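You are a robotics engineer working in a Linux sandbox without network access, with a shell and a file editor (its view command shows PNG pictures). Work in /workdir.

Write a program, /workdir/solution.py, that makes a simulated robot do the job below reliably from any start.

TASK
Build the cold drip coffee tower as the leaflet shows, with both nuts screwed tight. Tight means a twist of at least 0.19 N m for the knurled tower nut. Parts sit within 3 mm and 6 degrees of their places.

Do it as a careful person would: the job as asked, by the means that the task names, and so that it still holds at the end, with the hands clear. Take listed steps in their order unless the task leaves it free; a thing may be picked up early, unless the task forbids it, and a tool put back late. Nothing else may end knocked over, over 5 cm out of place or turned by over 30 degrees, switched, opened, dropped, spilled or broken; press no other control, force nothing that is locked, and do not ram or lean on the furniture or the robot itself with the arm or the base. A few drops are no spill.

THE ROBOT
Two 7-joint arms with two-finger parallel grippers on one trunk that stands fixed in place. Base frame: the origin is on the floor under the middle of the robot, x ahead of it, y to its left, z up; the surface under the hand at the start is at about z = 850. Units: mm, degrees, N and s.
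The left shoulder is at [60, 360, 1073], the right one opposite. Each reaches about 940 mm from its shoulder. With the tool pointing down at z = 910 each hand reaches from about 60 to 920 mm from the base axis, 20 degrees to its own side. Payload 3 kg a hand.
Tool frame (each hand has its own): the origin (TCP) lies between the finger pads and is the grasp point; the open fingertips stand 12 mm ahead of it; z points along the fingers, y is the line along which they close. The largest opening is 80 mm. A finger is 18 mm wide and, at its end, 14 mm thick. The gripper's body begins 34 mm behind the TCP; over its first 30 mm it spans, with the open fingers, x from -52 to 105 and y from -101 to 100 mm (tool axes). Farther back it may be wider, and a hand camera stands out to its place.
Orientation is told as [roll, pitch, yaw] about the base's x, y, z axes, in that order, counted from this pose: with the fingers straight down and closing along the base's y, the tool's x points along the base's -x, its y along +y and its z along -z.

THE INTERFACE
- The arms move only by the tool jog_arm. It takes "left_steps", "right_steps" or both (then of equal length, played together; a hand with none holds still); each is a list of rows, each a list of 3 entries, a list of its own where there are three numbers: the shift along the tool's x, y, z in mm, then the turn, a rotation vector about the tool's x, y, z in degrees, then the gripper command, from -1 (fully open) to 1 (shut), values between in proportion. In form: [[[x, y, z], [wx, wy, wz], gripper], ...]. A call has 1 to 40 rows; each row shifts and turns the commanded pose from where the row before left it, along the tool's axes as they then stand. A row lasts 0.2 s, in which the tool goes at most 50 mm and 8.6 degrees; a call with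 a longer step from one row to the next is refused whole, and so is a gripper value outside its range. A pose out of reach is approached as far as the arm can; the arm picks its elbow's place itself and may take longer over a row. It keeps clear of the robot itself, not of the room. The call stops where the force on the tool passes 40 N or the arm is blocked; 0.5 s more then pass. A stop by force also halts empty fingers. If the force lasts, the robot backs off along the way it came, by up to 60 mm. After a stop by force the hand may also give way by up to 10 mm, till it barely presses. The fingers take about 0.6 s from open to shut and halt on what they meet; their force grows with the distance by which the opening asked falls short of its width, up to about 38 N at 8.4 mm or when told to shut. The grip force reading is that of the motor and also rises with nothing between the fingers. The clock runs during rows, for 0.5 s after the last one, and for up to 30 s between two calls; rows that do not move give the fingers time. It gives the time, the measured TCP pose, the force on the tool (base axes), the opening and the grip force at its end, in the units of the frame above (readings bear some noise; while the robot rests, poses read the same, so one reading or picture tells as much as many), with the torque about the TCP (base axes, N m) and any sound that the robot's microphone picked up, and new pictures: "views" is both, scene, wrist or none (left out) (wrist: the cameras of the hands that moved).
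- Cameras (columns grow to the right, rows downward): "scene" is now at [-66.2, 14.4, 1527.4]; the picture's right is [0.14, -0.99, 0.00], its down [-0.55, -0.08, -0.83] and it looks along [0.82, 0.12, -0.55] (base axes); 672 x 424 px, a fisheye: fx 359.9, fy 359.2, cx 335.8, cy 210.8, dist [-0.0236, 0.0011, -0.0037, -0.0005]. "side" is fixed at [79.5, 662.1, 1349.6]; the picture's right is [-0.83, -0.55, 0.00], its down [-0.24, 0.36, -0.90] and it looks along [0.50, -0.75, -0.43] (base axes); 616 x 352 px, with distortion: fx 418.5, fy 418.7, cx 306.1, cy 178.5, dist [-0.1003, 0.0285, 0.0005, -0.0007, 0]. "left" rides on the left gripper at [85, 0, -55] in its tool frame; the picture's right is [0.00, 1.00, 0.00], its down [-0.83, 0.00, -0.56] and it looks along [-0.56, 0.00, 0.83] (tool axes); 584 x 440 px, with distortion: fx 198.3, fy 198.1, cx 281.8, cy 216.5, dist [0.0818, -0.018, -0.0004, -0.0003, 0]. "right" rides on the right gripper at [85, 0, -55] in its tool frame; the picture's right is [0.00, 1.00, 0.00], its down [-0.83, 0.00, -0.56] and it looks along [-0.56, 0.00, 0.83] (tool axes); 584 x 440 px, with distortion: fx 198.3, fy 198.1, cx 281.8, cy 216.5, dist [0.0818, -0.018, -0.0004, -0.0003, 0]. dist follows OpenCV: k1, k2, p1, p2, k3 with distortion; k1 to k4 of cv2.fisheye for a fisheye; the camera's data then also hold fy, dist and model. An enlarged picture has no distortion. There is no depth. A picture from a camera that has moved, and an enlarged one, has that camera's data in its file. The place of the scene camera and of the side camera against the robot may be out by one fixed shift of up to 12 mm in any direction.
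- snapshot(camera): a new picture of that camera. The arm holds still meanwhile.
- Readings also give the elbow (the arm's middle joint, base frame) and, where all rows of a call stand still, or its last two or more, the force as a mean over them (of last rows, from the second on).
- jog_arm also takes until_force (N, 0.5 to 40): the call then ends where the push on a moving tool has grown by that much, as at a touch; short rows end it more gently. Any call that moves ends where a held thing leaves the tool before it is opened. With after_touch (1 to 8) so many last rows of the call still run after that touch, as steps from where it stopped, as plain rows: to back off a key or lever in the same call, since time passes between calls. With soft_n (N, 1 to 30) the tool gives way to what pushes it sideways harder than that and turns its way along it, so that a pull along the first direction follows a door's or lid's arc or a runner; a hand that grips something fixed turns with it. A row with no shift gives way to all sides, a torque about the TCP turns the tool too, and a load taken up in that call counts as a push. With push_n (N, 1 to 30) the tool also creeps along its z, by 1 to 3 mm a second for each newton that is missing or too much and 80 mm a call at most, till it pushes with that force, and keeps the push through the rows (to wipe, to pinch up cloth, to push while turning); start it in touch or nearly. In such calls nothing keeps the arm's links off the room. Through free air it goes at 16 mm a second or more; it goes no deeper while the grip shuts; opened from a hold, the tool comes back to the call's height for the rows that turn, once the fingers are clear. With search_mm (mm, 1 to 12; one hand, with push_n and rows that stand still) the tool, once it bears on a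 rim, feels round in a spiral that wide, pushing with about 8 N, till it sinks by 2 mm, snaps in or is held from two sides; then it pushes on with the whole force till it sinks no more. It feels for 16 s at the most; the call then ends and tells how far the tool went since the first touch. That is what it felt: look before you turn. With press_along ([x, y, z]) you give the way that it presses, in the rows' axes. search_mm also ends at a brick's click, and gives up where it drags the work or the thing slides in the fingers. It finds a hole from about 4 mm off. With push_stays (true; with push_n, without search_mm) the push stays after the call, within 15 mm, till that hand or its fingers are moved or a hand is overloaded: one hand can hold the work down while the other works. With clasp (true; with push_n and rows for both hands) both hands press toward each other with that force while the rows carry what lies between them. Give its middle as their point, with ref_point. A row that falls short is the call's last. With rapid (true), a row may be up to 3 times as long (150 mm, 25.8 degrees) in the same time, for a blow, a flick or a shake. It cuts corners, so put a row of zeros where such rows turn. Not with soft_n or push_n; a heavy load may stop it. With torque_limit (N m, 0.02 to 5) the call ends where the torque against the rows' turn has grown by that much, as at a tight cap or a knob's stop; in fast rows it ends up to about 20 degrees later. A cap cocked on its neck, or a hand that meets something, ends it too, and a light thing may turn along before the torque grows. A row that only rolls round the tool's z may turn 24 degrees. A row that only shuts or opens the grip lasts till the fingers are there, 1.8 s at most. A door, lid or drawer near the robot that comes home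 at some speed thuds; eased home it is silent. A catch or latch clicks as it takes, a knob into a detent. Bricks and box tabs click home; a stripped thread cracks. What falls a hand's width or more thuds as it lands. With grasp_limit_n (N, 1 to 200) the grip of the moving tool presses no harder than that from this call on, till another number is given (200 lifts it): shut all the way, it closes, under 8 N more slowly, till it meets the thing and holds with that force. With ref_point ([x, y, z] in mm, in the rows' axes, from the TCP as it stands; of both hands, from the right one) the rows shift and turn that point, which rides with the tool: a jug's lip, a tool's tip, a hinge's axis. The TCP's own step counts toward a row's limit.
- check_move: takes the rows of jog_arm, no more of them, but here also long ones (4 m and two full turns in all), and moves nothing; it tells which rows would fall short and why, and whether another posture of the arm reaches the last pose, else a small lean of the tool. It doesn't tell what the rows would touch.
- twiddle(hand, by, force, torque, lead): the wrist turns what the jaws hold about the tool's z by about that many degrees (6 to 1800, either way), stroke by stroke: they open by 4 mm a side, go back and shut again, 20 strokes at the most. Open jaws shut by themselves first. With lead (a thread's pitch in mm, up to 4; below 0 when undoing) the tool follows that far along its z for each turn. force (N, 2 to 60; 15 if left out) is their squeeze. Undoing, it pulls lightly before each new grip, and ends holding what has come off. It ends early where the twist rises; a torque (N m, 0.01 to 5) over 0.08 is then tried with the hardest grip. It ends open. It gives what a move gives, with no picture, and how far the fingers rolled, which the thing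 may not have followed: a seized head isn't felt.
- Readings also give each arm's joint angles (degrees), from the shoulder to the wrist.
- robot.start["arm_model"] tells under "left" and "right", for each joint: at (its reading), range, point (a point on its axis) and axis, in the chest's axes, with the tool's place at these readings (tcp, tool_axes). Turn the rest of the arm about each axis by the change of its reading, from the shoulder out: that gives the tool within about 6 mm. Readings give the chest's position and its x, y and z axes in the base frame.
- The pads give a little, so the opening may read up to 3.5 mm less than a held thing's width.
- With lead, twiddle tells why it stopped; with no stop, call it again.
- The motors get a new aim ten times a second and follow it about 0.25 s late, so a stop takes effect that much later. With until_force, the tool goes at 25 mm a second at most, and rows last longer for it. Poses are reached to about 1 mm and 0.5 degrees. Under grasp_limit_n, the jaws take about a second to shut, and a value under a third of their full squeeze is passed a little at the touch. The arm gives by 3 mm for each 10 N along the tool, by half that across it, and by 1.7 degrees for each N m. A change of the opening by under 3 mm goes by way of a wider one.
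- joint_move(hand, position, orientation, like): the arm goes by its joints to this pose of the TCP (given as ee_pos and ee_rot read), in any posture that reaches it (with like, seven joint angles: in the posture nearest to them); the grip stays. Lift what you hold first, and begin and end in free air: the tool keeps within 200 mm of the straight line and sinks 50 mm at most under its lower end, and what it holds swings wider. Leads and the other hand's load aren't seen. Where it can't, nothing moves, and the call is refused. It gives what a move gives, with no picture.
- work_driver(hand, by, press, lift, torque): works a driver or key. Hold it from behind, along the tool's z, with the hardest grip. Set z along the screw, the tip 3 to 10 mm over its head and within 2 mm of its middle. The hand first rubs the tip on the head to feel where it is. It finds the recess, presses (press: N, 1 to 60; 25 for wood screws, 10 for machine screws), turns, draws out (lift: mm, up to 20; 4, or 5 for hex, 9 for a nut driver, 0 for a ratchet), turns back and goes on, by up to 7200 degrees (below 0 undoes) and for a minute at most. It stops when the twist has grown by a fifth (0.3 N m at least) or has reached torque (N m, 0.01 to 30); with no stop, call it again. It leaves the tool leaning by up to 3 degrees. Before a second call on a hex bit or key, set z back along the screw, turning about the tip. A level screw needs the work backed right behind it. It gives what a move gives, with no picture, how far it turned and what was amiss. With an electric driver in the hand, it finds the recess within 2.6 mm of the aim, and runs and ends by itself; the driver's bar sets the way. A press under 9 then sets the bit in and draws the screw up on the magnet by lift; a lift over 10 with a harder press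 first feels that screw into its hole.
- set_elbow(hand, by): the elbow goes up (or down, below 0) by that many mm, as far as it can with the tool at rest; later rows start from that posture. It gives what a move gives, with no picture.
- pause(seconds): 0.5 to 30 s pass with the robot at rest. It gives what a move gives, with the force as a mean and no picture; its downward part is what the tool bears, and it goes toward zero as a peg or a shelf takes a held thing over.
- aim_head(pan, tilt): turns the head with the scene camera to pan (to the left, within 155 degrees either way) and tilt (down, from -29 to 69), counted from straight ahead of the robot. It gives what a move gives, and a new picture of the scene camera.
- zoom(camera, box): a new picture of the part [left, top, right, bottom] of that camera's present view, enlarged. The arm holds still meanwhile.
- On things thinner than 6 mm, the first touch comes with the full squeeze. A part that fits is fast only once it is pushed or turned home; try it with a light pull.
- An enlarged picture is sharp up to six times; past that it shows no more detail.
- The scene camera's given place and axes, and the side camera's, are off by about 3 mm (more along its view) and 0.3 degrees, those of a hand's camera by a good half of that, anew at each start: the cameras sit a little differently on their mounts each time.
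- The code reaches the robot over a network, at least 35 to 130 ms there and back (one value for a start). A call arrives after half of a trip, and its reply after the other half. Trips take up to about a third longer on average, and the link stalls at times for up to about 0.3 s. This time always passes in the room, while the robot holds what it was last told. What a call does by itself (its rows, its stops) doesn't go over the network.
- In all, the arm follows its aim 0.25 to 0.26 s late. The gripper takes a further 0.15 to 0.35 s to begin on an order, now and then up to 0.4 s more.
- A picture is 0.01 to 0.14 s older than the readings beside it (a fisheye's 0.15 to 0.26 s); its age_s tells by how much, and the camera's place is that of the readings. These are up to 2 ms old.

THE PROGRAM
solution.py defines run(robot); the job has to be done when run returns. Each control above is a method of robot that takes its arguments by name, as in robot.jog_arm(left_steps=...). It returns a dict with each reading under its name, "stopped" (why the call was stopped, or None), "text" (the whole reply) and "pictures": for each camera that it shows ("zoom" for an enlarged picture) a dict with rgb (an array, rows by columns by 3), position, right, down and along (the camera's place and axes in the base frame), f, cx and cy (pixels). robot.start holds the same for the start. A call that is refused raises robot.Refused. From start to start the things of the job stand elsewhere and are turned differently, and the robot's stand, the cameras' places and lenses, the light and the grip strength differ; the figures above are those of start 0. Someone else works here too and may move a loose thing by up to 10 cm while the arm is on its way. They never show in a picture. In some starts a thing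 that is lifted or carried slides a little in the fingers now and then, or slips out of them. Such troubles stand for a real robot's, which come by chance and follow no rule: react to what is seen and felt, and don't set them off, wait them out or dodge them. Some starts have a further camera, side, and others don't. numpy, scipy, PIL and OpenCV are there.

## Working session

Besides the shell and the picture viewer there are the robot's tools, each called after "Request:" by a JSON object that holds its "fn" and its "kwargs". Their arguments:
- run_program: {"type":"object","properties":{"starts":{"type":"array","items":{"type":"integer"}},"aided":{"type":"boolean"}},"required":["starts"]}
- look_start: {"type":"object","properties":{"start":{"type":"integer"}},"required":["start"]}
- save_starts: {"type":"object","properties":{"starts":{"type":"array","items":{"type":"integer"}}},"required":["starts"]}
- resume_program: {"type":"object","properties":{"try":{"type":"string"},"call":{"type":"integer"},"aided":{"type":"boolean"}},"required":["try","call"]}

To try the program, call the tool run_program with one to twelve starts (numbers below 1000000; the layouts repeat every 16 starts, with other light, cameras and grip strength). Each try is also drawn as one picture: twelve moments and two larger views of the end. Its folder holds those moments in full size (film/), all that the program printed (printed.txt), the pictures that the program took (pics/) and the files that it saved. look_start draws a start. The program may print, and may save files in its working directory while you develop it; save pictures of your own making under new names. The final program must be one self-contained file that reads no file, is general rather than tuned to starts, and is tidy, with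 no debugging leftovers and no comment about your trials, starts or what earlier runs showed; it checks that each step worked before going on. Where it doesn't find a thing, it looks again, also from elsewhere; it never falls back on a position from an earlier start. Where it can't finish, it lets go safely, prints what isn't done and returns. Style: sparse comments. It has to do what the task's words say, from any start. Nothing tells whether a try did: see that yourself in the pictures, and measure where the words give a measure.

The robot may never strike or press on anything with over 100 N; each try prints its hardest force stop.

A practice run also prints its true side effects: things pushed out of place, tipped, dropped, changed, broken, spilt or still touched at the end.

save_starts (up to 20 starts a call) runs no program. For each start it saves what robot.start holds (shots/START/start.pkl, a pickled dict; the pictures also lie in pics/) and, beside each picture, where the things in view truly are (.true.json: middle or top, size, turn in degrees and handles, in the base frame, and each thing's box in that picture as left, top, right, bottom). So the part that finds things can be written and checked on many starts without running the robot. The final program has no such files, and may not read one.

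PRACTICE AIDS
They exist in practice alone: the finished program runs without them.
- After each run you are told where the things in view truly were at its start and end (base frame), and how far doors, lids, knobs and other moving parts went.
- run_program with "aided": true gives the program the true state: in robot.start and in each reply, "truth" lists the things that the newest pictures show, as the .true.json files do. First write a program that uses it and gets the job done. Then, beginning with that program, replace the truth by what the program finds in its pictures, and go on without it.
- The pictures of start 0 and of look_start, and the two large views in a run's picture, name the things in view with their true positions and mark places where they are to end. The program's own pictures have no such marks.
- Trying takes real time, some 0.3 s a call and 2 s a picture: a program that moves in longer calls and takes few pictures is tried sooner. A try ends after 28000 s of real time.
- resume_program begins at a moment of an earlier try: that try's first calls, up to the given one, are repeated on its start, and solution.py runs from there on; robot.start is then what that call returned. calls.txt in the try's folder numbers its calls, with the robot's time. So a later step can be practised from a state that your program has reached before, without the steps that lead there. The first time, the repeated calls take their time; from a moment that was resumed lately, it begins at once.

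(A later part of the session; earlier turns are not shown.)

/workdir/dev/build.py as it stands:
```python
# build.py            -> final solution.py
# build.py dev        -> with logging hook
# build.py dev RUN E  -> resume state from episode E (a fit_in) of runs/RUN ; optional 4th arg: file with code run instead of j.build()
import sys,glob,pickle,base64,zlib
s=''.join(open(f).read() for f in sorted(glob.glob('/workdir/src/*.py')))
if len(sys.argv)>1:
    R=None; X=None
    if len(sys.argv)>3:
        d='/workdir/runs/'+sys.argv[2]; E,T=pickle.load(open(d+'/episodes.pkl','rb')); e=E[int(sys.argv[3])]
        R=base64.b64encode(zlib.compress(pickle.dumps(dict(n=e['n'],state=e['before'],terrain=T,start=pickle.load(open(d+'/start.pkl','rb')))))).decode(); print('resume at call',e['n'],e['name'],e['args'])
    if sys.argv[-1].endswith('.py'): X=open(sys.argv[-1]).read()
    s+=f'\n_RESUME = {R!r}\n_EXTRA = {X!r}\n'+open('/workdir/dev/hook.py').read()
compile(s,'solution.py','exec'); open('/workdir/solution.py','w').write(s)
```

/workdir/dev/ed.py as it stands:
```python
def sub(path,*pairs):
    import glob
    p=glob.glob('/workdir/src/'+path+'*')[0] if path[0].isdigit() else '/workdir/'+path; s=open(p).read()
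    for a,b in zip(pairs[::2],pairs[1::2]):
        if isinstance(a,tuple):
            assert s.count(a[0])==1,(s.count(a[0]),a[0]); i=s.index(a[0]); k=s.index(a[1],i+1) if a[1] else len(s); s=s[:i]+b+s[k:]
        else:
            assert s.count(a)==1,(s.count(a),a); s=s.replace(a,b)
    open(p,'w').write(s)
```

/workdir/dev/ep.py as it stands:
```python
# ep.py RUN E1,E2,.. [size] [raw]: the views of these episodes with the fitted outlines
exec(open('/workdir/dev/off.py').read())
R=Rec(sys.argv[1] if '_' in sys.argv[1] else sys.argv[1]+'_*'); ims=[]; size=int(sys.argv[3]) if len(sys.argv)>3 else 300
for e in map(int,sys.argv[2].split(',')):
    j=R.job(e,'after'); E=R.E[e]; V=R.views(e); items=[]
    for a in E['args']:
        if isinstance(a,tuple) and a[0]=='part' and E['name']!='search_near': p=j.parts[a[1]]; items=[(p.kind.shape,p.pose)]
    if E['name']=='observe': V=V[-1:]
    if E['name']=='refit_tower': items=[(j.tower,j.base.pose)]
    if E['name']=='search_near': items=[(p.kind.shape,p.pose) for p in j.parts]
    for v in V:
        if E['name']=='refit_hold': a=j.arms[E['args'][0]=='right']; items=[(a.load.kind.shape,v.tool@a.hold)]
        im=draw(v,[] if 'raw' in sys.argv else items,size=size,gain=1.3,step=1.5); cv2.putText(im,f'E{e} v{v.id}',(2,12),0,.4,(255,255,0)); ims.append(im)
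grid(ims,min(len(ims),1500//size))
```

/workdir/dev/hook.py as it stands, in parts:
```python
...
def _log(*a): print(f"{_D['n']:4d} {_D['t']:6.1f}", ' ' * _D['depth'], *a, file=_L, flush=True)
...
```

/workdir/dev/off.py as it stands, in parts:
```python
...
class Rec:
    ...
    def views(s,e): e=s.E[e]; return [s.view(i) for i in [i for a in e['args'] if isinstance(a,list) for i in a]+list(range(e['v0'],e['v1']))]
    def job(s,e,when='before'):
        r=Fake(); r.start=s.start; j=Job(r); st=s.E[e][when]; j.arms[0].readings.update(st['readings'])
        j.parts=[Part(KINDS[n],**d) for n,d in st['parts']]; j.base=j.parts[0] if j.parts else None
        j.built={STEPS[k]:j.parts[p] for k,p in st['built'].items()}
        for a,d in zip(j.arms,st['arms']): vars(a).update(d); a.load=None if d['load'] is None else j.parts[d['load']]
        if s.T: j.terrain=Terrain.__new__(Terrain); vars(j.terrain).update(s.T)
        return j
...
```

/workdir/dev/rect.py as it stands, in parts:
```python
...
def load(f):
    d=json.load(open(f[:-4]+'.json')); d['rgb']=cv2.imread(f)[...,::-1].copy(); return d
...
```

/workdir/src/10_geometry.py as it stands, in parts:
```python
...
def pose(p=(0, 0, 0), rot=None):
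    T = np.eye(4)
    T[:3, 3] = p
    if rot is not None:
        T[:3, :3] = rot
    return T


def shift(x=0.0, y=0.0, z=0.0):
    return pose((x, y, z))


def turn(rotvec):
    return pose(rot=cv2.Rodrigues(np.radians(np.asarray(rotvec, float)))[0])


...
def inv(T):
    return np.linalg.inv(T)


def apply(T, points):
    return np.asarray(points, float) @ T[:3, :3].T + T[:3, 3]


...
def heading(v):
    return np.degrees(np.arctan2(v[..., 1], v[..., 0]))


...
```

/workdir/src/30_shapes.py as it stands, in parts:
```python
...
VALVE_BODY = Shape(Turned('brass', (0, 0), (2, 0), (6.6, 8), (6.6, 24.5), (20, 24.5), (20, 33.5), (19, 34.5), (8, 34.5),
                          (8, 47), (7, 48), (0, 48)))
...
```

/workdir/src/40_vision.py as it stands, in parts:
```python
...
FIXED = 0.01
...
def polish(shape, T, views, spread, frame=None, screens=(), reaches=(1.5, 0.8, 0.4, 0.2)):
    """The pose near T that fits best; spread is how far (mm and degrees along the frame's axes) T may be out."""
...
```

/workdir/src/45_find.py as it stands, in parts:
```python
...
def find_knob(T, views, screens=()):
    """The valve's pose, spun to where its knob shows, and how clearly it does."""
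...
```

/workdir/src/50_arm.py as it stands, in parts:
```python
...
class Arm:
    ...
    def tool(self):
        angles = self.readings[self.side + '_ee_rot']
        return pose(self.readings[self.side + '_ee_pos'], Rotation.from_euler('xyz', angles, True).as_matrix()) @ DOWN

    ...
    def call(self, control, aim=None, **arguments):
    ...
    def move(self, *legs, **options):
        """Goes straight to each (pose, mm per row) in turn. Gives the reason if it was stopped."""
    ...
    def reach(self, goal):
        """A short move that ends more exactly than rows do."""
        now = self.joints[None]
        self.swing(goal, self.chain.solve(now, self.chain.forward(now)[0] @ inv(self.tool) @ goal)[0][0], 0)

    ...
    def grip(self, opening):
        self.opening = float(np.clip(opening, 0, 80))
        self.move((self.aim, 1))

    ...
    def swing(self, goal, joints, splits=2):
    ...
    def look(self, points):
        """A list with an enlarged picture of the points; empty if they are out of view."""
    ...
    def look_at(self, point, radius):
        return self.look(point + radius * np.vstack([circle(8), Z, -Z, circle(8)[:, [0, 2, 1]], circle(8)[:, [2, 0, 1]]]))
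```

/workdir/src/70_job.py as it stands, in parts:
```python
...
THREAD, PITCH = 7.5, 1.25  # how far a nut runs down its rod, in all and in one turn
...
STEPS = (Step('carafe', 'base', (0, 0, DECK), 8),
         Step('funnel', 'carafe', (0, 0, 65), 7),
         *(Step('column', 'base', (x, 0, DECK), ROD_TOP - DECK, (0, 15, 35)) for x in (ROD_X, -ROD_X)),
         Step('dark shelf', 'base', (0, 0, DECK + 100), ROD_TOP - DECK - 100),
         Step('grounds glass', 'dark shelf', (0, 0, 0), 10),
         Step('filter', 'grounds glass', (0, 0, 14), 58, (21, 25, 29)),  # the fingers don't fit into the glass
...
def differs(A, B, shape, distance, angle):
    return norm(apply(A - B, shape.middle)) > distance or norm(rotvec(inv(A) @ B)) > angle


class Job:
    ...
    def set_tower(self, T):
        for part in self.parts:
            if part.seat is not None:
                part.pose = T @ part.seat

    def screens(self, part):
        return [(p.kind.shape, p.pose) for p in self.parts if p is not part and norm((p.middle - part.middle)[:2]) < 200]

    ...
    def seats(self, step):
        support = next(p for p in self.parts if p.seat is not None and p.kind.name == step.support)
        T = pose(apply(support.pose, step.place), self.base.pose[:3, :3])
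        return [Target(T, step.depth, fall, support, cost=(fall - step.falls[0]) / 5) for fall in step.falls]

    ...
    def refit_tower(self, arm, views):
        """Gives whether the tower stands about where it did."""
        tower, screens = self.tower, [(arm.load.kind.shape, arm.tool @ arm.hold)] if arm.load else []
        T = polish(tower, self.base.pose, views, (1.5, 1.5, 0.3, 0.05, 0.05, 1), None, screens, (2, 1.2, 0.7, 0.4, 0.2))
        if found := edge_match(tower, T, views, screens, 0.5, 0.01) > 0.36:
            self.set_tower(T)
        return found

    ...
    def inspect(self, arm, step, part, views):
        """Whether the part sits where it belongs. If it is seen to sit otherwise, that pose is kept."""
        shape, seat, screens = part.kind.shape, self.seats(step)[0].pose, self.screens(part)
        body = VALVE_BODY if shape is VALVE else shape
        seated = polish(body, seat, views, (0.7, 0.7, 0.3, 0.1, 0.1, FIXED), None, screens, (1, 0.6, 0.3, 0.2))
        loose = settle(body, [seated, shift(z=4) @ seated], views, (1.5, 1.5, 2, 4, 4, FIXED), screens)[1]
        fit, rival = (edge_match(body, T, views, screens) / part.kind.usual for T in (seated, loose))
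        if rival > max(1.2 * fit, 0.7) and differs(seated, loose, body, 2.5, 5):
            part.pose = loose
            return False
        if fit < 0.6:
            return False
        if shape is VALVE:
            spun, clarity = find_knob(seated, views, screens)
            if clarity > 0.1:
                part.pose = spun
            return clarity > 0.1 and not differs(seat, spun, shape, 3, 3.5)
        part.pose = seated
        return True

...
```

```bash
cd /workdir; cat src/30_shapes.py | sed -n 95,208p
```

```text
        self.flip = about((waist.min() + waist.max()) / 2 * Z, turn(180 * X))

    def placed(self, T):
        return [(s, T @ own) for s, own in self.solids]

    def hides(self, points, eye):
        """Which of the points (own frame) it hides from the eye."""
        hidden = np.zeros(len(points), bool)
        for solid, T in self.solids:
            if solid.tone != 'glass':
                start, ray = apply(inv(T), points), unit(eye - points) @ T[:3, :3] + 1e-9
                a, b = (solid.bounds[:, None] - start) / ray
                enter, leave = np.maximum(np.minimum(a, b).max(1), 0.6), np.maximum(a, b).min(1)
                cut = (enter < leave) & ~hidden
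                steps = np.linspace(enter[cut], leave[cut], 24, axis=1)[..., None]
                hidden[cut] = solid.inside(start[cut, None] + steps * ray[cut, None]).any(1)
        return hidden

    def edges(self, eye, step):
        """Points on the edges and outlines that the eye (own frame) sees, and their directions."""
        found = [(T, *s.edges(apply(inv(T), eye), step)) for s, T in self.solids]
        points = np.vstack([apply(T, p) for T, p, _ in found])
        tangents = np.vstack([t @ T[:3, :3].T for T, _, t in found])
        shown = ~self.hides(points, eye)
        return points[shown], tangents[shown]


def arc(x, radius, first=0, last=345):
    a = np.radians(np.linspace(first, last, 1 + int((last - first) / 10)))
    return np.column_stack([x + radius * np.cos(a), radius * np.sin(a)])


def shelf(tone, hole):
    half = np.vstack([arc(ROD_X, 14, -90, 90), arc(0, 30, 27.8, 152.2)])
    return Shape(Plate(tone, (0, 10), np.vstack([half, -half]), arc(0, hole), arc(ROD_X, 4.8), arc(-ROD_X, 4.8)))


ROD_X, ROD_TOP, DECK = 62, 258, 24
TRAY, PEG_TOP = 8, 30
BOWL, BOWL_CORNER, BOWL_DEPTH = np.array([214, 190]), 90, 144  # half the sink's opening, and so on
TAP = np.array([(210, -245), (80, -150), (115, -245)])  # its foot, spout and lever, from the sink's middle
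ROD = Turned('steel', (0, DECK), (4, DECK), (4, ROD_TOP - 2.4), (2.9, ROD_TOP), (0, ROD_TOP))
BASE = Shape(Plate('black', (4.2, DECK - 0.5), np.array([(1, 1), (-1, 1), (-1, -1), (1, -1)]) * (84.85, 49.85)),
             Turned('brass', (30, DECK), (34, DECK), (34, 31), (31, 31), (30, 30)),
             (ROD, shift(ROD_X)), (ROD, shift(-ROD_X)))
NAME_PLATE = np.array([(x, -50, z) for x in range(-27, 28, 3) for z in (10, 14, 18)], float)
CARAFE = Shape(Turned('glass', (0, 0), (29, 0), (29, 72), (26, 72), (26, 4), (0, 4)))
FUNNEL = Shape(Turned('black', (5.8, 0), (23.5, 0), (25.3, 2), (25.3, 7), (29.4, 7), (29.4, 16), (5.5, 2)))
COLUMN = Shape(Turned('brass', (5.7, 0), (7.3, 0), (7.3, 100), (5.7, 100), (4.5, 98.8), (4.5, 1.2)))
DARK_SHELF, PALE_SHELF = shelf('walnut', 16), shelf('beech', 7.5)
SHELF_RESTS = np.array([(x * side, y, 0) for x in range(36, 45, 2) for y in range(-25, 26, 2) for side in (1, -1)])
GLASS = Shape(Turned('glass', (3.5, 0), (15, 0), (15, 10), (25, 10), (25, 72), (22, 72), (22, 14), (3.5, 14)))
FILTER = Shape(Turned('cream', (0, 0), (21, 0), (21, 4), (0, 4)),
               Turned('steel', (0, 4), (2.5, 4), (2.5, 38.5), (6, 38.5), (6, 48), (5, 49), (0, 49)))
SPREADER = Shape(Turned('steel', (0, 0), (19.5, 0), (21.2, 2), (21.2, 6), (26.3, 6), (26.3, 16), (25.3, 16), (19.5, 6),
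                        (19.5, 1.2), (0, 1.2)))
NUT = Shape(Turned('brass', (5.4, 0), (12.7, 0), (12.9, 16.4), (11, 18.6), (0, 18.6), (0, 16), (4.4, 16), (4.4, 1.1)))
VALVE_BODY = Shape(Turned('brass', (0, 0), (2, 0), (6.6, 8), (6.6, 24.5), (20, 24.5), (20, 33.5), (19, 34.5), (8, 34.5),
                          (8, 47), (7, 48), (0, 48)))
KNOB = Shape(Turned('black', (0, 0), (4.6, 0), (4.6, 9), (0, 9)))
KNOB_PLACE = shift(0, -26, 29.5) @ turn(90 * X)
VALVE = Shape(*VALVE_BODY.solids, *KNOB.placed(KNOB_PLACE))
BUNG = Shape(Turned('red', (8.3, 0.3), (13.9, 0.3), (13.9, 10.9), (12.8, 12), (9.3, 12), (8.3, 11)))
TANK = Shape(Turned('glass', (14.5, 0), (19, 0), (19, 12), (29, 12), (29, 38), (29, 58), (29, 78), (29, 92), (26, 92),
                    (26, 16), (14.5, 16)))
LID = Shape(Turned('walnut', (0, 0), (23.5, 0), (25.3, 2), (25.3, 7), (29.5, 7), (29.5, 11), (27.5, 13), (0, 13)),
            Turned('brass', (0, 13), (7.7, 13), (7.7, 25.3), (6, 27), (0, 27)))
HOLDER = Shape(Turned('shade', (0, 0), (12.7, 0), (12.7, 25), (7.7, 25), (0, 25)))


@dataclass(eq=False)
class Kind:
    name: str
    shape: Shape
    usual: float  # the merit of a clear sighting
    grips: tuple  # width and height of the places to hold it, the best first
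    leans: tuple = ()  # how it can lie when it has fallen over
    period: int = 0  # the turn after which it looks the same; 0 if it is round
    reversible: bool = False


KINDS = {kind.name: kind for kind in (
    Kind('base', BASE, 0.54, (), period=180),
    Kind('holder', HOLDER, 0.5, ()),
    Kind('carafe', CARAFE, 0.38, ((58, 61), (58, 66), (58, 70), (58, 38), (58, 10)), (90, 180)),
    Kind('funnel', FUNNEL, 0.54, ((58.8, 16.2), (58.8, 19), (58.8, 11), (58.8, 4)), (18, 180)),
    Kind('column', COLUMN, 0.53, ((14.6, 89), (14.6, 95), (14.6, 72), (14.6, 45), (14.6, 12)), (90,), reversible=True),
    Kind('dark shelf', DARK_SHELF, 0.5, ((60, 7), (60, 11), (60, 13)), period=180, reversible=True),
    Kind('pale shelf', PALE_SHELF, 0.6, ((60, 7), (60, 11), (60, 13)), period=180, reversible=True),
    Kind('grounds glass', GLASS, 0.31, ((50, 61), (50, 66), (50, 70), (50, 38), (50, 20)), (90, 180)),
    Kind('filter', FILTER, 0.5, ((12, 48), (12, 44), (42, 2)), (109,)),
    Kind('spreader', SPREADER, 0.5, ((52.6, 16.2), (52.6, 19), (52.6, 11), (52.6, 4)), (18, 180)),
    Kind('nut', NUT, 0.56, ((25.4, 13), (25.4, 16), (25.4, 19), (25.4, 9), (25.4, 4)), (24, 90, 180)),
    Kind('valve', VALVE, 0.47, ((16, 45), (16, 48), (16, 50), (40, 32), (13.2, 13)), (28, 53, 90, 131, 180), 360),
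    Kind('bung', BUNG, 0.62, ((27.6, 11), (27.6, 13.5), (27.6, 16), (27.6, 6)), (24, 90), reversible=True),
    Kind('tank', TANK, 0.27, ((58, 81), (58, 86), (58, 90), (58, 50), (58, 22)), (90, 180)),
    Kind('lid', LID, 0.5, ((15.4, 24), (15.4, 27.5), (59, 10)), (18, 147, 180)))}


@dataclass(eq=False)
class Part:
    kind: Kind
    pose: np.ndarray
    seat: np.ndarray = None  # its pose on the tower's base, once it is built in

    @property
    def middle(self):
        return apply(self.pose, self.kind.shape.middle)

    @property
    def skin(self):
        return apply(self.pose, self.kind.shape.skin)
```

```bash
cd /workdir; grep -l "grasp_force" runs/*/printed.txt runs/*/log.txt 2>/dev/null | head -5; for f in runs/*/printed.txt runs/*/log.txt; do m=$(grep -o "grasp_force'\?: [0-9.]*" $f | awk '{print $2}' | sort -n | tail -1); [ -n "$m" ] && echo -n "$(basename $(dirname $f)):$m "; done; echo; grep -l grasp_force runs/0[01]*/solution.py | head; grep "TEXT" runs/035_start306/log.txt | head -1 | cut -c1-700
```

```text
runs/002_start0/printed.txt
runs/003_start0/printed.txt
runs/004_start0/printed.txt
runs/016_start0/log.txt
runs/017_start0/log.txt
002_start0:0.1 003_start0:0.1 004_start0:29.6 016_start0:0.1 017_start0:0.0 019_start1:0.1 019_start3:0.1 019_start4:0.1 019_start6:0.2 020_start10:0.2 020_start11:0.2 020_start5:0.1 020_start7:0.2 020_start8:0.1 020_start9:0.0 021_start7:0.1 023_start12:0.1 023_start13:0.1 023_start2:0.2 027_start53:0.2 027_start55:0.2 027_start56:0.2 027_start60:0.2 027_start62:0.1 027_start63:0.1 027_start64:0.1 027_start66:0.1 028_start100:0.1 028_start102:0.1 028_start103:0.2 028_start104:0.2 028_start105:0.1 028_start109:0.2 028_start97:0.1 028_start99:0.1 029_start0:0.1 029_start4:0.2 029_start6:0.1 029_start7:0.1 032_start208:0.1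 032_start209:0.2 032_start210:0.1 032_start212:0.1 032_start213:0.1 032_start218:0.1 032_start220:0.1 032_start222:0.2 032_start223:0.2 035_start305:0.1 035_start306:0.0 035_start307:0.2 035_start310:0.1 035_start311:0.2 035_start312:0.1 035_start313:0.2 035_start314:0.1 035_start315:0.1 035_start317:0.2 
runs/006_start0/solution.py
runs/006_start11/solution.py
 521  743.6   TEXT [('stopped', None), ('t', 743.6), ('fingers rolled', 980.0), ('strokes', 6)] t: 743.6 | left_ee_pos: [651.8, -32.4, 1114.9] | left_ee_rot: [-0.2, -0.2, 133.2] | left_ft_force: [0.1, -0.8, -0.8] | left_mean force: [-0.12, 0.04, -0.01] | left_ft_torque: [0.02, 0.02, -0.02] | left_width: 40.4 | left_grasp_force: 0.0 | left_joint angles: [11.9, 33.7, 32.2, 68.9, -17.5, 82.3, -184.8] | left_elbow: [276.2, 267.3, 1299.1] | right_ee_pos: [360.2, -480.2, 1289.6] | right_ee_rot: [0.1, -0.1, 0.1] | right_f
```

```bash
cd /workdir; grep -o "left_width'\?: [0-9.]*.\{0,8\}left_grasp_force'\?: [0-9.]*" runs/004_start0/printed.txt | head; grep "grasp_force" runs/004_start0/printed.txt | sort | uniq -c | cut -c1-300 | head -12; grep -n "grasp_force" runs/006_start0/solution.py | cut -c1-250; head -30 runs/006_start0/printed.txt | cut -c1-200; head -30 runs/006_start11/printed.txt | cut -c1-200; python3 - <<'EOF'
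import pickle
for s in ('035_start306','035_start307','035_start305'):
    d=pickle.load(open(f'/workdir/runs/{s}/start.pkl','rb')); print(list(d.keys()))
    print(d['text'][:100])
EOF
```

```text
      2 left_grasp_force: 0.0
      1 right_grasp_force: 0.0
      1 right_grasp_force: 29.6
62:        print('GRIP',n,b.r[h+'_width'],b.r[h+'_grasp_force'])
GRIP filter disc 12.3 19.4
GRIP weight [0.1, 0.02, -0.17] 12.3
GRIP [695, 240, 945] 14.7 19.5
GRIP weight [0.14, 0.1, -0.94] 14.7
GRIP [608, 356, 865] 25.1 17.0
GRIP weight [-0.04, 0.21, -0.66] 24.6
GRIP drip valve 15.8 14.5
GRIP weight [-0.08, 0.21, -1.2] 15.8
GRIP tank lid 15.2 16.7
GRIP weight [0.05, 0.02, -0.41] 15.2
GRIP grounds glass 49.9 16.1
GRIP weight [0.16, -0.18, -1.07] 49.9
GRIP water tank 0.0 19.2
GRIP weight [-0.11, -0.02, 0.01] 0.0
GRIP drip spreader 0.1 20.5
GRIP weight [-0.13, 0.05, 0.01] 0.1
GRIP carafe funnel 0.0 21.3
GRIP weight [-0.09, 0.09, -0.16] 0.0
['stopped', 'text', 't', 'left_ee_pos', 'left_ee_rot', 'left_ft_force', 'left_ft_torque', 'left_width', 'left_grasp_force', 'left_joint angles', 'left_elbow', 'right_ee_pos', 'right_ee_rot', 'right_ft_force', 'right_ft_torque', 'right_width', 'right_grasp_force', 'right_joint angles', 'right_elbow', 'chest position', 'chest axes', 'head pan, tilt', 'pictures', 'arm_model']
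t: 0.0
left_ee_pos: [553.2, 248.7, 1189.7]
left_ee_rot: [0.0, 0.0, 0.0]
left_ft_force: [0.7, -0.3, 0
['stopped', 'text', 't', 'left_ee_pos', 'left_ee_rot', 'left_ft_force', 'left_ft_torque', 'left_width', 'left_grasp_force', 'left_joint angles', 'left_elbow', 'right_ee_pos', 'right_ee_rot', 'right_ft_force', 'right_ft_torque', 'right_width', 'right_grasp_force', 'right_joint angles', 'right_elbow', 'chest position', 'chest axes', 'head pan, tilt', 'pictures', 'arm_model']
t: 0.0
left_ee_pos: [563.7, 224.9, 1178.2]
left_ee_rot: [0.0, 0.0, 0.0]
left_ft_force: [-0.2, -0.4, 
['stopped', 'text', 't', 'left_ee_pos', 'left_ee_rot', 'left_ft_force', 'left_ft_torque', 'left_width', 'left_grasp_force', 'left_joint angles', 'left_elbow', 'right_ee_pos', 'right_ee_rot', 'right_ft_force', 'right_ft_torque', 'right_width', 'right_grasp_force', 'right_joint angles', 'right_elbow', 'chest position', 'chest axes', 'head pan, tilt', 'pictures', 'arm_model']
t: 0.0
left_ee_pos: [469.9, 250.0, 1187.4]
left_ee_rot: [0.0, 0.0, 0.0]
left_ft_force: [0.0, 0.0, -0
```

```bash
cd /workdir; grep -n "grasp_limit\|def grip\|\.grip(" runs/006_start0/solution.py | cut -c1-200 | head; cat > solution.py <<'EOF'
def run(robot):
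    for h in ('left', 'right'):
        out = []
        def g(v, **k):
            r = robot.jog_arm(**{h + '_steps': [[[0, 0, 0], [0, 0, 0], v]]}, **k); out.append(r[h + '_grasp_force'])
        g(1)
        for s in (1, 3, 10, 20): out.append(robot.pause(seconds=s)[h + '_grasp_force'])
        g(0); g(1, grasp_limit_n=200); g(1)
        try: robot.twiddle(hand=h, by=30, force=15)
        except robot.Refused as e: out.append(str(e)[:60])
        g(0); g(1); g(1); g(0); g(1, grasp_limit_n=200); g(1)
        print(h, out)
EOF
```

```text
61:        b.g[h]=1; b.move(h,g,R,grasp_limit_n=20,views='wrist'); w=b.r['pictures'][h]; b.zoom(h,w,g,45)
```

Request:
{"fn": "run_program", "kwargs": {"starts": [306,305,7], "aided": true}}

```text
start 306: the program ran to its end; ended at 101 s after 30 calls; force stops 0; side effects: none; picture: runs/036_start306/film.png
truly, at the start (base frame, mm): tower base middle [713.0, -45.0, 979.0], turned 169.0 degrees; glass carafe middle [593.0, -378.0, 890.0], turned -167.0 degrees; carafe funnel middle [613.0, -258.0, 866.0], turned 81.0 degrees; brass column middle [745.0, 290.0, 908.0], turned -90.0 degrees; brass column middle [745.0, 240.0, 908.0], turned -90.0 degrees; brass column middle [745.0, 190.0, 908.0], turned -90.0 degrees; brass column middle [745.0, 140.0, 908.0], turned -90.0 degrees; dark shelf middle [665.0, 215.0, 873.0], turned -90.0 degrees; pale shelf middle [575.0, 215.0, 873.0], turned -90.0 degrees; grounds glass middle [751.0, -197.0, 894.0], turned -110.0 degrees; filter disc middle [567.0, -51.0, 874.0], turned 136.0 degrees; drip spreader middle [545.0, -132.0, 865.0], turned 142.0 degrees; drip valve middle [477.0, -233.0, 869.0], turned 79.0 degrees; tank bung middle [585.0, 332.0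, 861.0], turned -115.0 degrees; water tank middle [733.0, -637.0, 735.0], turned 170.0 degrees; tank lid middle [879.0, -155.0, 863.0], turned -166.0 degrees
truly, at the end (base frame, mm): tower base middle [713.0, -45.0, 979.0], turned 169.0 degrees; glass carafe middle [593.0, -378.0, 890.0], turned -167.0 degrees; carafe funnel middle [613.0, -258.0, 866.0], turned 81.0 degrees; brass column middle [745.0, 290.0, 908.0], turned -90.0 degrees; brass column middle [745.0, 240.0, 908.0], turned -90.0 degrees; brass column middle [745.0, 190.0, 908.0], turned -90.0 degrees; brass column middle [745.0, 140.0, 908.0], turned -90.0 degrees; dark shelf middle [665.0, 215.0, 873.0], turned -90.0 degrees; pale shelf middle [575.0, 215.0, 873.0], turned -90.0 degrees; grounds glass middle [751.0, -197.0, 894.0], turned -110.0 degrees; filter disc middle [567.0, -51.0, 874.0], turned 136.0 degrees; drip spreader middle [545.0, -132.0, 865.0], turned 142.0 degrees; drip valve middle [477.0, -233.0, 869.0], turned 79.0 degrees; tank bung middle [585.0, 332.0, 861.0], turned -115.0 degrees; water tank middle [733.0, -637.0, 735.0], turned 170.0 degrees; tank lid middle [879.0, -155.0, 863.0], turned -166.0 degrees
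left [17.6, 17.2, 17.3, 17.7, 17.4, 0.1, 17.2, 17.4, 0.1, 17.5, 17.4, 0.1, 17.4, 17.3]
right [17.4, 17.7, 17.1, 17.3, 16.7, 0.1, 17.4, 16.9, 0.0, 17.0, 17.0, 0.0, 16.8, 17.5]

start 305: the program ran to its end; ended at 100 s after 30 calls; force stops 0; side effects: none; picture: runs/036_start305/film.png
truly, at the start (base frame, mm): tower base middle [627.0, 26.0, 979.0], turned 4.0 degrees; glass carafe middle [747.0, -223.0, 886.0], turned -150.0 degrees; carafe funnel middle [418.0, -57.0, 858.0], turned 19.0 degrees; brass column middle [645.0, 290.0, 908.0], turned -90.0 degrees; brass column middle [645.0, 240.0, 908.0], turned -90.0 degrees; brass column middle [645.0, 190.0, 908.0], turned -90.0 degrees; brass column middle [645.0, 140.0, 908.0], turned -90.0 degrees; dark shelf middle [565.0, 215.0, 873.0], turned -90.0 degrees; pale shelf middle [475.0, 215.0, 873.0], turned -90.0 degrees; grounds glass middle [473.0, -324.0, 894.0], turned -167.0 degrees; filter disc middle [740.0, -99.0, 874.0], turned -155.0 degrees; drip spreader middle [418.0, 38.0, 858.0], turned 6.0 degrees; drip valve middle [398.0, -189.0, 882.0], turned 39.0 degrees; tank bung middle [568.0, 359.0, 856.0], turned 97.0 degrees; water tank middle [639.0, -85.0, 896.0], turned 61.0 degrees; tank lid middle [648.0, -361.0, 870.0], turned -145.0 degrees
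truly, at the end (base frame, mm): tower base middle [627.0, 26.0, 979.0], turned 4.0 degrees; glass carafe middle [747.0, -223.0, 886.0], turned -150.0 degrees; carafe funnel middle [418.0, -57.0, 858.0], turned 19.0 degrees; brass column middle [645.0, 290.0, 908.0], turned -90.0 degrees; brass column middle [645.0, 240.0, 908.0], turned -90.0 degrees; brass column middle [645.0, 190.0, 908.0], turned -90.0 degrees; brass column middle [645.0, 140.0, 908.0], turned -90.0 degrees; dark shelf middle [565.0, 215.0, 873.0], turned -90.0 degrees; pale shelf middle [475.0, 215.0, 873.0], turned -90.0 degrees; grounds glass middle [473.0, -324.0, 894.0], turned -167.0 degrees; filter disc middle [740.0, -99.0, 874.0], turned -155.0 degrees; drip spreader middle [418.0, 38.0, 858.0], turned 6.0 degrees; drip valve middle [398.0, -189.0, 882.0], turned 39.0 degrees; tank bung middle [568.0, 359.0, 856.0], turned 97.0 degrees; water tank middle [639.0, -85.0, 896.0], turned 61.0 degrees; tank lid middle [648.0, -361.0, 870.0], turned -145.0 degrees
left [21.3, 21.5, 21.3, 21.4, 21.1, 0.1, 20.9, 21.2, 0.0, 21.3, 21.7, 0.0, 21.0, 21.3]
right [20.5, 20.3, 20.9, 20.6, 20.6, 0.2, 21.4, 21.1, 0.0, 21.1, 21.3, 0.1, 21.7, 21.7]

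start 7: the program ran to its end; ended at 102 s after 30 calls; force stops 0; side effects: none; picture: runs/036_start7/film.png
truly, at the start (base frame, mm): tower base middle [612.0, 26.0, 979.0], turned -86.0 degrees; glass carafe middle [868.0, -90.0, 886.0], turned 142.0 degrees; carafe funnel middle [616.0, -154.0, 866.0], turned 61.0 degrees; brass column middle [695.0, 340.0, 908.0], turned -90.0 degrees; brass column middle [695.0, 290.0, 908.0], turned -90.0 degrees; brass column middle [695.0, 240.0, 908.0], turned -90.0 degrees; brass column middle [695.0, 190.0, 908.0], turned -90.0 degrees; dark shelf middle [615.0, 265.0, 873.0], turned -90.0 degrees; pale shelf middle [525.0, 265.0, 873.0], turned -90.0 degrees; grounds glass middle [499.0, 41.0, 886.0], turned 139.0 degrees; filter disc middle [419.0, -13.0, 874.0], turned -147.0 degrees; drip spreader middle [483.0, -195.0, 866.0], turned -135.0 degrees; drip valve middle [527.0, -286.0, 882.0], turned 150.0 degrees; tank bung middle [806.0, 178.0, 856.0], turned -140.0 degrees; water tank middle [705.0, -288.0, 904.0], turned -36.0 degrees; tank lid middle [764.0, -9.0, 863.0], turned -140.0 degrees
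truly, at the end (base frame, mm): tower base middle [612.0, 26.0, 979.0], turned -86.0 degrees; glass carafe middle [868.0, -90.0, 886.0], turned 142.0 degrees; carafe funnel middle [616.0, -154.0, 866.0], turned 61.0 degrees; brass column middle [695.0, 340.0, 908.0], turned -90.0 degrees; brass column middle [695.0, 290.0, 908.0], turned -90.0 degrees; brass column middle [695.0, 240.0, 908.0], turned -90.0 degrees; brass column middle [695.0, 190.0, 908.0], turned -90.0 degrees; dark shelf middle [615.0, 265.0, 873.0], turned -90.0 degrees; pale shelf middle [525.0, 265.0, 873.0], turned -90.0 degrees; grounds glass middle [499.0, 41.0, 886.0], turned 139.0 degrees; filter disc middle [419.0, -13.0, 874.0], turned -147.0 degrees; drip spreader middle [483.0, -195.0, 866.0], turned -135.0 degrees; drip valve middle [527.0, -286.0, 882.0], turned 150.0 degrees; tank bung middle [806.0, 178.0, 856.0], turned -140.0 degrees; water tank middle [705.0, -288.0, 904.0], turned -36.0 degrees; tank lid middle [764.0, -9.0, 863.0], turned -140.0 degrees
left [16.5, 16.6, 16.5, 16.2, 16.3, 0.1, 16.2, 16.2, 0.1, 16.8, 16.7, 0.1, 16.5, 16.3]
right [15.7, 15.5, 15.8, 16.3, 16.3, 0.0, 16.4, 16.7, 0.0, 16.7, 16.4, 0.0, 16.6, 16.3]
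```

```bash
cd /workdir; cat dev/off.py; cat > dev/knob.py <<'EOF'
import sys
exec(open('/workdir/dev/off.py').read())
for run in sys.argv[1:]:
    R = Rec(run); out = []
    es = [i for i, e in enumerate(R.E) if e['name'] == 'inspect' and e['args'][1][2] == 'valve']
    if not es: continue
    for i in range(es[-1], len(R.E)):
        e = R.E[i]
        if e['name'] == 'inspect' or e['name'] == 'refit_tower':
            j = R.job(i); vs = R.views(i)
            if e['name'] == 'refit_tower' and len(vs) < 2: continue
            seat = j.seats(STEPS[13])[0].pose
            valve = next(p for p in j.parts if p.kind.name == 'valve')
            scr = j.screens(valve)
            seated = polish(VALVE_BODY, seat, vs[-1:], (0.7, 0.7, 0.3, 0.1, 0.1, FIXED), None, scr, (1, 0.6, 0.3, 0.2))
            T, c = find_knob(seated, vs[-1:], scr)
            out.append(f"{e['name'][0]}{i}:{heading((inv(seat) @ T)[:3, 0]):.1f}/{c:.2f}")
    print(run, *out)
EOF
python3 dev/knob.py 035_start314 035_start310 032_start223 035_start313 035_start312 035_start305
```

```text
import glob,pickle,time,sys
for f in sorted(glob.glob('/workdir/src/*.py')): exec(compile(open(f).read(),f,'exec'))
def cam_of(p): return pose(p['position'],Rotation.from_matrix(np.transpose([p['right'],p['down'],p['along']])).as_matrix())
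def mkview(l,cast=(0,0)):
    p=l['pic']; return View(cv2.imdecode(p['rgb'],1),l['tool']@CAMERA_MOUNT,p['f'],(p['cx'],p['cy']),l['tool'],80,cast)
def survey(s):
    d=pickle.load(open(f'/workdir/data/c{s}.pkl','rb')); V=[]; d['cast']={}
    for h in('left','right'):
        v=[top_view([mkview(l) for l in d['log'] if l['hand']==h and l['tag']==f'survey{k}'],850) for k in range(3)]
        d['cast'][h]=c=counter_cast(v)
        for x in v: x.cast=c
        V+=v
    return d,V
SH={'tower base':BASE,'glass carafe':CARAFE,'carafe funnel':FUNNEL,'brass column':COLUMN,'dark shelf':DARK_SHELF,'pale shelf':PALE_SHELF,'grounds glass':GLASS,'filter disc':FILTER,'drip spreader':SPREADER,'drip valve':VALVE,'tank bung':BUNG,'water tank':TANK,'tank lid':LID}
def truth_pose(t): return shift(t['centre'][0],t['centre'][1],t['foot_top_z'][0])@turn([0,0,t['yaw']])@(shift(0,7.5) if 'valve' in t['name'] else np.eye(4))
def draw(view,items,crop=None,size=300,gain=1.5,step=2):
    im=np.clip(view.rgb*float(gain),0,255).astype('B')
    if crop is None: k=size/im.shape[1]; o=np.zeros(2); hh=int(im.shape[0]*k)
    else:
        r=crop[1]*view.scale(crop[0]); o=view.project(crop[0])-r; k=size/2/r; hh=size
    im=cv2.warpAffine(im,np.array([[k,0,-o[0]*k],[0,k,-o[1]*k]]),(size,hh),flags=cv2.INTER_CUBIC)
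    for sh,T in items:
        L=Outline(sh,T,view,step)
        for p,s in zip((L.uv-o)*k,L.support()): cv2.circle(im,(int(p[0]*8),int(p[1]*8)),7,(0,255,0) if s>.3 else (255,0,0),-1,cv2.LINE_AA,3)
    return im
def grid(ims,cols,out='/workdir/pics/s.png'):
    h=max(i.shape[0] for i in ims); w=max(i.shape[1] for i in ims); W=np.zeros((-(-len(ims)//cols)*h,cols*w,3),'B')
    for k,i in enumerate(ims): W[k//cols*h:k//cols*h+i.shape[0],k%cols*w:k%cols*w+i.shape[1]]=i
    cv2.imwrite(out,W[...,::-1])
np.set_printoptions(suppress=True,linewidth=200,precision=2)
LAY=(0,1,2,3,4,5,6,7,8,9,10,12,13)
def cached(s):
    V,t=pickle.load(open(f'/tmp/v{s}.pkl','rb')); return [View(v[0].astype('f'),*v[1:]) for v in V],t
PAL=dict(black=(0,0,0),steel=(0,0,255),cream=(255,255,255),glass=(0,255,0),walnut=(120,60,20),beech=(255,160,120),brass=(255,220,0),red=(255,0,0),tray=(0,160,200))
def tones_pic(v):
    im=np.full(v.rgb.shape,128,'B')
    for t,c in PAL.items(): im[v.tones[t]>0]=c
    return im
def seen_in(name,minscale=1.4,maxtilt=0):
    cal=pickle.load(open('/workdir/data/cal.pkl','rb')); G=[]
    for s in LAY:
        d=pickle.load(open(f'/workdir/data/c{s}.pkl','rb'))
        for t in [t for t in d['truth'] if t['name']==name and t['tilt']<=maxtilt][:1]:
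            T=truth_pose(t); V=[]
            for l in d['log']:
                p=l['pic']; C=l['tool']@CAMERA_MOUNT; C=nudged(C,C,cal[s,l['hand']]); v=View(None,C,p['f'],(p['cx'],p['cy']),l['tool'],80,(0,0))
                uv=v.project(apply(T,SH[name].skin))
                if (uv>0).all() and (uv<(584,443)).all() and v.scale(T[:3,3])>minscale: v.rgb=cv2.imdecode(p['rgb'],1); V.append(v)
            if V: G.append(dict(V=V,T=T))
    return G
Terrain.sink=np.array([766.,-615,850])
class Fake:
    class Refused(Exception): pass
class Rec:
    def __init__(s,run):
        s.d=d=glob.glob(f'/workdir/runs/{run}')[0]; s.E,s.T=pickle.load(open(d+'/episodes.pkl','rb')); s.start=pickle.load(open(d+'/start.pkl','rb'))
        s.V=[v for f in sorted(glob.glob(d+'/views*.pkl')) for v in pickle.load(open(f,'rb'))]
    def view(s,i): v=s.V[i]; w=View(cv2.imdecode(v[0],1),*v[1:7]); w.truth=v[7]; w.id=i; return w
    def views(s,e): e=s.E[e]; return [s.view(i) for i in [i for a in e['args'] if isinstance(a,list) for i in a]+list(range(e['v0'],e['v1']))]
    def job(s,e,when='before'):
        r=Fake(); r.start=s.start; j=Job(r); st=s.E[e][when]; j.arms[0].readings.update(st['readings'])
        j.parts=[Part(KINDS[n],**d) for n,d in st['parts']]; j.base=j.parts[0] if j.parts else None
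        j.built={STEPS[k]:j.parts[p] for k,p in st['built'].items()}
        for a,d in zip(j.arms,st['arms']): vars(a).update(d); a.load=None if d['load'] is None else j.parts[d['load']]
        if s.T: j.terrain=Terrain.__new__(Terrain); vars(j.terrain).update(s.T)
        return j
def setq(arm,q):
    T=arm.chain.forward(q[None])[0][0]; arm.readings.update({arm.side+'_joint angles':q,arm.side+'_ee_pos':T[:3,3],arm.side+'_ee_rot':Rotation.from_matrix((T@DOWN)[:3,:3]).as_euler('xyz',True)})
035_start314 i224:3.2/0.19 r236:-40.4/0.03 r237:-4.2/0.04 i238:-4.2/0.04 r250:5.3/0.20 r251:5.3/0.17 i252:5.3/0.17 r264:-41.7/0.01 r265:-62.5/0.00 i266:-62.5/0.00
035_start310 i206:-1.4/0.30 r218:-1.8/0.28 r219:-1.7/0.29 i220:-1.7/0.29 r232:-1.0/0.26 r233:-1.6/0.14 i234:-1.5/0.14 r246:-5.5/0.11 r247:2.2/0.10 i248:2.2/0.10
032_start223 i204:-2.9/0.19 r216:-79.5/0.02 r217:-2.5/0.13 i218:-2.6/0.12 r230:-2.1/0.13 r231:-2.2/0.07 i232:-2.1/0.07 r244:-0.0/0.00 r245:-48.7/0.01 i246:-48.6/0.01
035_start313 i205:-0.8/0.24 r217:-0.6/0.26 r218:-0.8/0.24 i219:-0.8/0.25 r231:-0.9/0.26 r232:-1.0/0.21 i233:-1.0/0.21 r245:-114.5/0.04 r246:-1.3/0.16 i247:-1.3/0.16
035_start312 i248:-0.1/0.21 r260:-117.4/0.01 r261:150.4/0.03 i262:150.5/0.03 r274:0.4/0.25 r275:0.4/0.21 i276:0.4/0.21 r288:-159.6/0.00 r289:176.2/0.01 i290:175.9/0.01
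035_start305 i205:0.2/0.21 r217:-0.3/0.13 r218:0.2/0.15 i219:0.2/0.15 r231:0.5/0.22 r232:0.3/0.19 i233:0.4/0.19 r245:125.3/0.01 r246:-164.2/0.01 i247:-163.4/0.01
```

```bash
cd /workdir; cat > dev/knob2.py <<'EOF'
import sys
exec(open('/workdir/dev/off.py').read())
for run in sys.argv[1:]:
    R = Rec(run); out = []
    for i, e in enumerate(R.E):
        if e['name'] == 'refit_hold':
            a = e['after']['arms'][e['args'][0] == 'right']
            if a['load'] is None or e['after']['parts'][a['load']][0] != 'valve': continue
            j = R.job(i, 'after'); arm = j.carrier; vs = R.views(i); T = arm.tool @ arm.hold
            S, c = find_knob(T, vs)
            out.append(f"h{i}:{heading((inv(T) @ S)[:3, 0]):.1f}/{c:.2f}")
        if e['name'] == 'inspect' and e['args'][1][2] == 'valve':
            j = R.job(i, 'after'); valve = next(p for p in j.parts if p.kind.name == 'valve')
            out.append(f"I{i}:{heading((inv(j.base.pose) @ valve.pose)[:3, 0]):.1f} |")
    print(run, *out)
EOF
python3 dev/knob2.py $(ls runs | grep -E "^(027|028|032|035)"); python3 dev/ep.py 035_start314 218,221,224 420
```

```text
027_start53 h213:-0.0/0.08 h216:0.0/0.12 I219:0.2 | I220:-1.6 |
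027_start55 h221:47.6/0.09 h224:33.9/0.04 I227:-0.0 |
027_start56 h199:138.3/0.00 h264:5.7/0.07 h267:5.8/0.07 I270:105.0 | I271:104.9 | h279:-0.1/0.37 h282:-0.1/0.25 I285:0.2 |
027_start60 h200:0.3/0.12 h203:-0.0/0.14 I206:0.0 |
027_start62 h200:0.2/0.28 h203:-0.1/0.25 I206:-0.5 |
027_start63 h208:0.4/0.21 h211:0.0/0.21 I214:-0.1 |
027_start64 h215:-0.2/0.33 h218:-0.0/0.38 I221:-0.2 |
027_start66 h228:0.0/0.28 h231:-0.0/0.33 I234:-0.3 |
028_start100 h204:97.6/0.06 h207:54.4/0.06 I210:-0.1 |
028_start102 h206:-0.6/0.22 h209:-0.8/0.24 I212:-1.5 |
028_start103 h198:45.3/0.02 h201:136.7/0.03 I204:-0.3 |
028_start104 h214:17.9/0.01 h223:17.4/0.01 h232:17.6/0.01 h247:-0.0/0.34 h250:-0.1/0.33 I253:119.9 | I254:119.6 | h262:-0.1/0.31 h265:-0.1/0.33 I268:0.3 |
028_start105 h204:-0.0/0.41 h207:-0.0/0.34 I210:0.2 |
028_start106
028_start107
028_start109 h198:-0.1/0.19 h201:-0.1/0.13 I204:0.4 |
028_start97 h198:-101.5/0.02 h201:150.2/0.01 I204:0.1 |
028_start99 h220:-0.1/0.42 h223:-0.0/0.34 I226:0.1 |
032_start208 h241:-0.2/0.32 h244:-0.0/0.31 I247:-0.1 |
032_start209 h198:-102.1/0.04 h201:-95.2/0.04 I204:-0.1 |
032_start210 h238:-0.2/0.35 h241:-0.0/0.37 I244:-0.0 |
032_start212 h208:-71.0/0.03 h211:179.7/0.01 I214:-0.3 |
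032_start213 h200:-0.1/0.18 h203:-0.1/0.28 I206:-0.0 | I207:0.5 |
032_start218 h214:-1.2/0.11 h216:0.0/0.11 h219:-0.4/0.11 I222:0.6 |
032_start219
032_start220 h217:-0.4/0.11 h220:-122.4/0.07 I223:-0.3 |
032_start222 h205:0.2/0.36 h208:0.3/0.25 I211:-0.2 |
032_start223 h198:-5.8/0.02 h201:-5.6/0.03 I204:-2.9 |
035_start305 h199:-101.3/0.02 h202:150.9/0.01 I205:0.2 |
035_start306 h268:80.9/0.03 h271:65.3/0.16 I274:0.3 |
035_start307 h215:0.0/0.28 h218:-0.1/0.23 I221:0.2 |
035_start310 h200:-0.9/0.22 h203:-0.4/0.27 I206:-1.4 |
035_start311 h215:71.7/0.03 h218:64.1/0.03 I221:0.2 |
035_start312 h214:96.5/0.06 h228:-1.4/0.31 h231:-1.2/0.26 I234:104.4 | h242:-0.0/0.35 h245:0.0/0.24 I248:0.2 |
035_start313 h199:-0.3/0.41 h202:-0.2/0.32 I205:-0.9 |
035_start314 h218:-0.6/0.11 h221:0.2/0.14 I224:3.2 |
035_start315 h205:0.1/0.32 h208:-0.0/0.31 I211:0.3 |
035_start317 h200:-0.2/0.13 h203:0.0/0.17 I206:-0.1 |
```

View /workdir/pics/s.png

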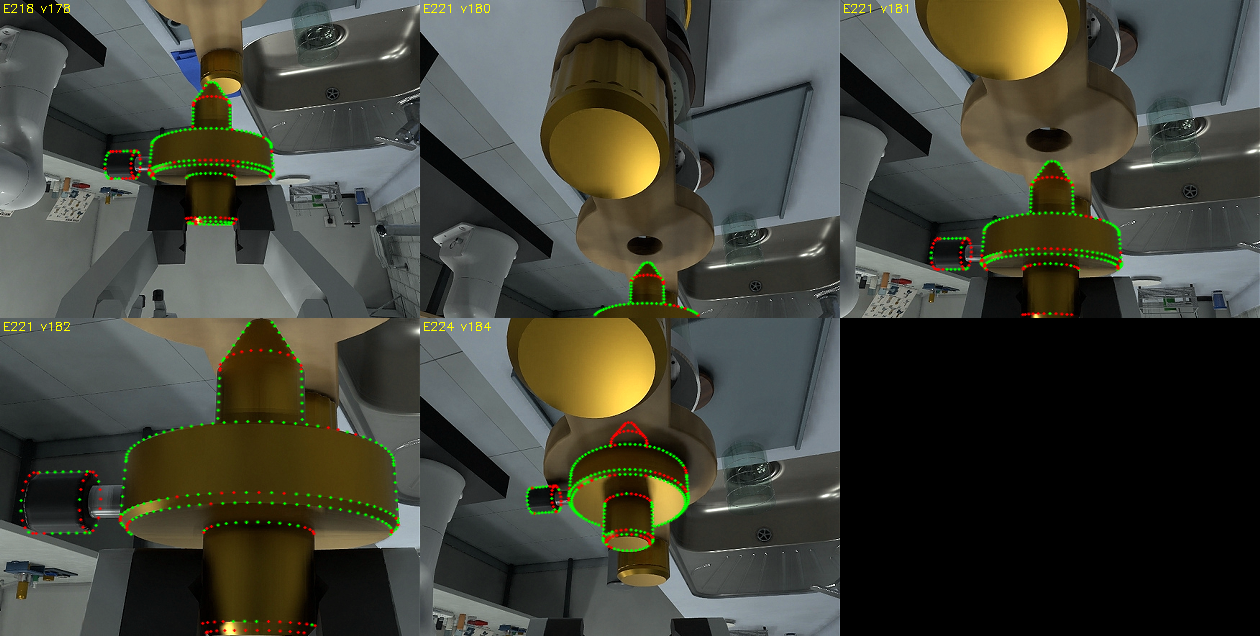

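```bash
cd /workdir; cat > /tmp/e.py <<'EOF'
exec(open('/workdir/dev/ed.py').read())
sub('70', "return clarity > 0.1 and not differs(seat, spun, shape, 3, 3.5)", "return clarity > 0.1 and not differs(seat, spun, shape, 3, 2.8 if len(views) > 1 else 1.6)")
EOF
python3 /tmp/e.py; bash dev/nuts 032; grep -n "> refit_tower" runs/035_start306/log.txt | grep -E " 527 "; cat > dev/nutx.py <<'EOF'
global arm, step, nut, T0, q0, H, photo, strokes
arm = j.arms[0]; arm.aim = arm.tool
step = STEPS[11]; nut = j.built[step]; T0, q0 = arm.tool, arm.joints
def photo(tag):
    global H
    nut.seat = shift(z=-THREAD) @ pose(step.place); j.set_tower(j.base.pose)
    arm.swing(pose(apply(nut.pose, 17 * Z), T0[:3, :3]), q0)
    j.refit_tower(arm, arm.look(j.base.skin)); H = pose(apply(nut.pose, 17 * Z), T0[:3, :3])
    _log('XX', tag, arm.look_at(nut.middle, 16)[0].id, len(_E) - 1)
def strokes(tag, n, rows, deg, limit=200, z=0, x=0, **k):
    for i in range(n):
        arm.reach(H @ turn((-rows * deg / 2 + 11 * i) * Z) @ shift(x, 0, z))
        arm.opening = 0; arm.move((arm.aim, 1), grasp_limit_n=limit)
        r = arm.call('jog_arm', left_steps=[[[0, 0, 0], [0, 0, deg], 1]] * rows, **({'ref_point': [-x, 0, 0]} if x else {}), **k)
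        tw = arm.twist; arm.grip(36); photo(f"{tag}:{tw}:{r['left_grasp_force']}")
for i in range(2):
    r = arm.call('twiddle', hand='left', by=800, force=8, lead=PITCH)
    arm.swing(pose(arm.tool[:3, 3], T0[:3, :3]), q0)
    if r['stopped']: break
photo('down')
for limit in (11, 16): strokes(f'g{limit}', 3, 10, 6, limit)
strokes('full', 4, 10, 6)
strokes('slow', 2, 20, 2)
strokes('deep', 2, 10, 6, z=3.5)
strokes('shallow', 2, 10, 6, z=-6)
strokes('edge', 2, 10, 6, x=5)
strokes('fast', 3, 4, 22)
strokes('rapid', 3, 2, 60, rapid=True)
EOF
E=$(grep "> refit_tower" runs/035_start306/log.txt | grep -E "^ 527 " | grep -o "E[0-9]*" | tr -d E); python3 dev/build.py dev 035_start306 $E dev/nutx.py
```

```text
032_start208: | 990 497 814:OK | 1040 547 581:OK 
032_start209: | 980 617 712:OK | 980 394 830:OK 
032_start210: | 980 640 664:OK | s22- s22- s22- s25- s22- s22- s22- s23- s22- s22- s22- s22- s22- s25- s23- s22- s23- s24- s22- s23- s22- s22@16 s29@3 
032_start212: | 1050 570 550:slip0.25 s28@6 | 1110 510 584:slip0.23 s28- s28@5 
032_start213: | 1020 600 598:OK | 1040 577 747:OK 
032_start218: | 1020 600 664:OK | 1080 540 734:OK 
032_start219: 
032_start220: | 1100 520 769:slip0.27 s28- s32- s28- s28- s28- s26- s22@5 | 1090 530 642:slip0.24 s28- s29- s28- s28- s25@3 
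032_start222: | 1020 600 664:OK | 980 640 815:OK 
032_start223: | 980 640 650:OK | 1000 620 541:OK 
921: 527  800.3   > refit_tower E183 left [157]
resume at call 527 refit_tower ['left', [157]]
```

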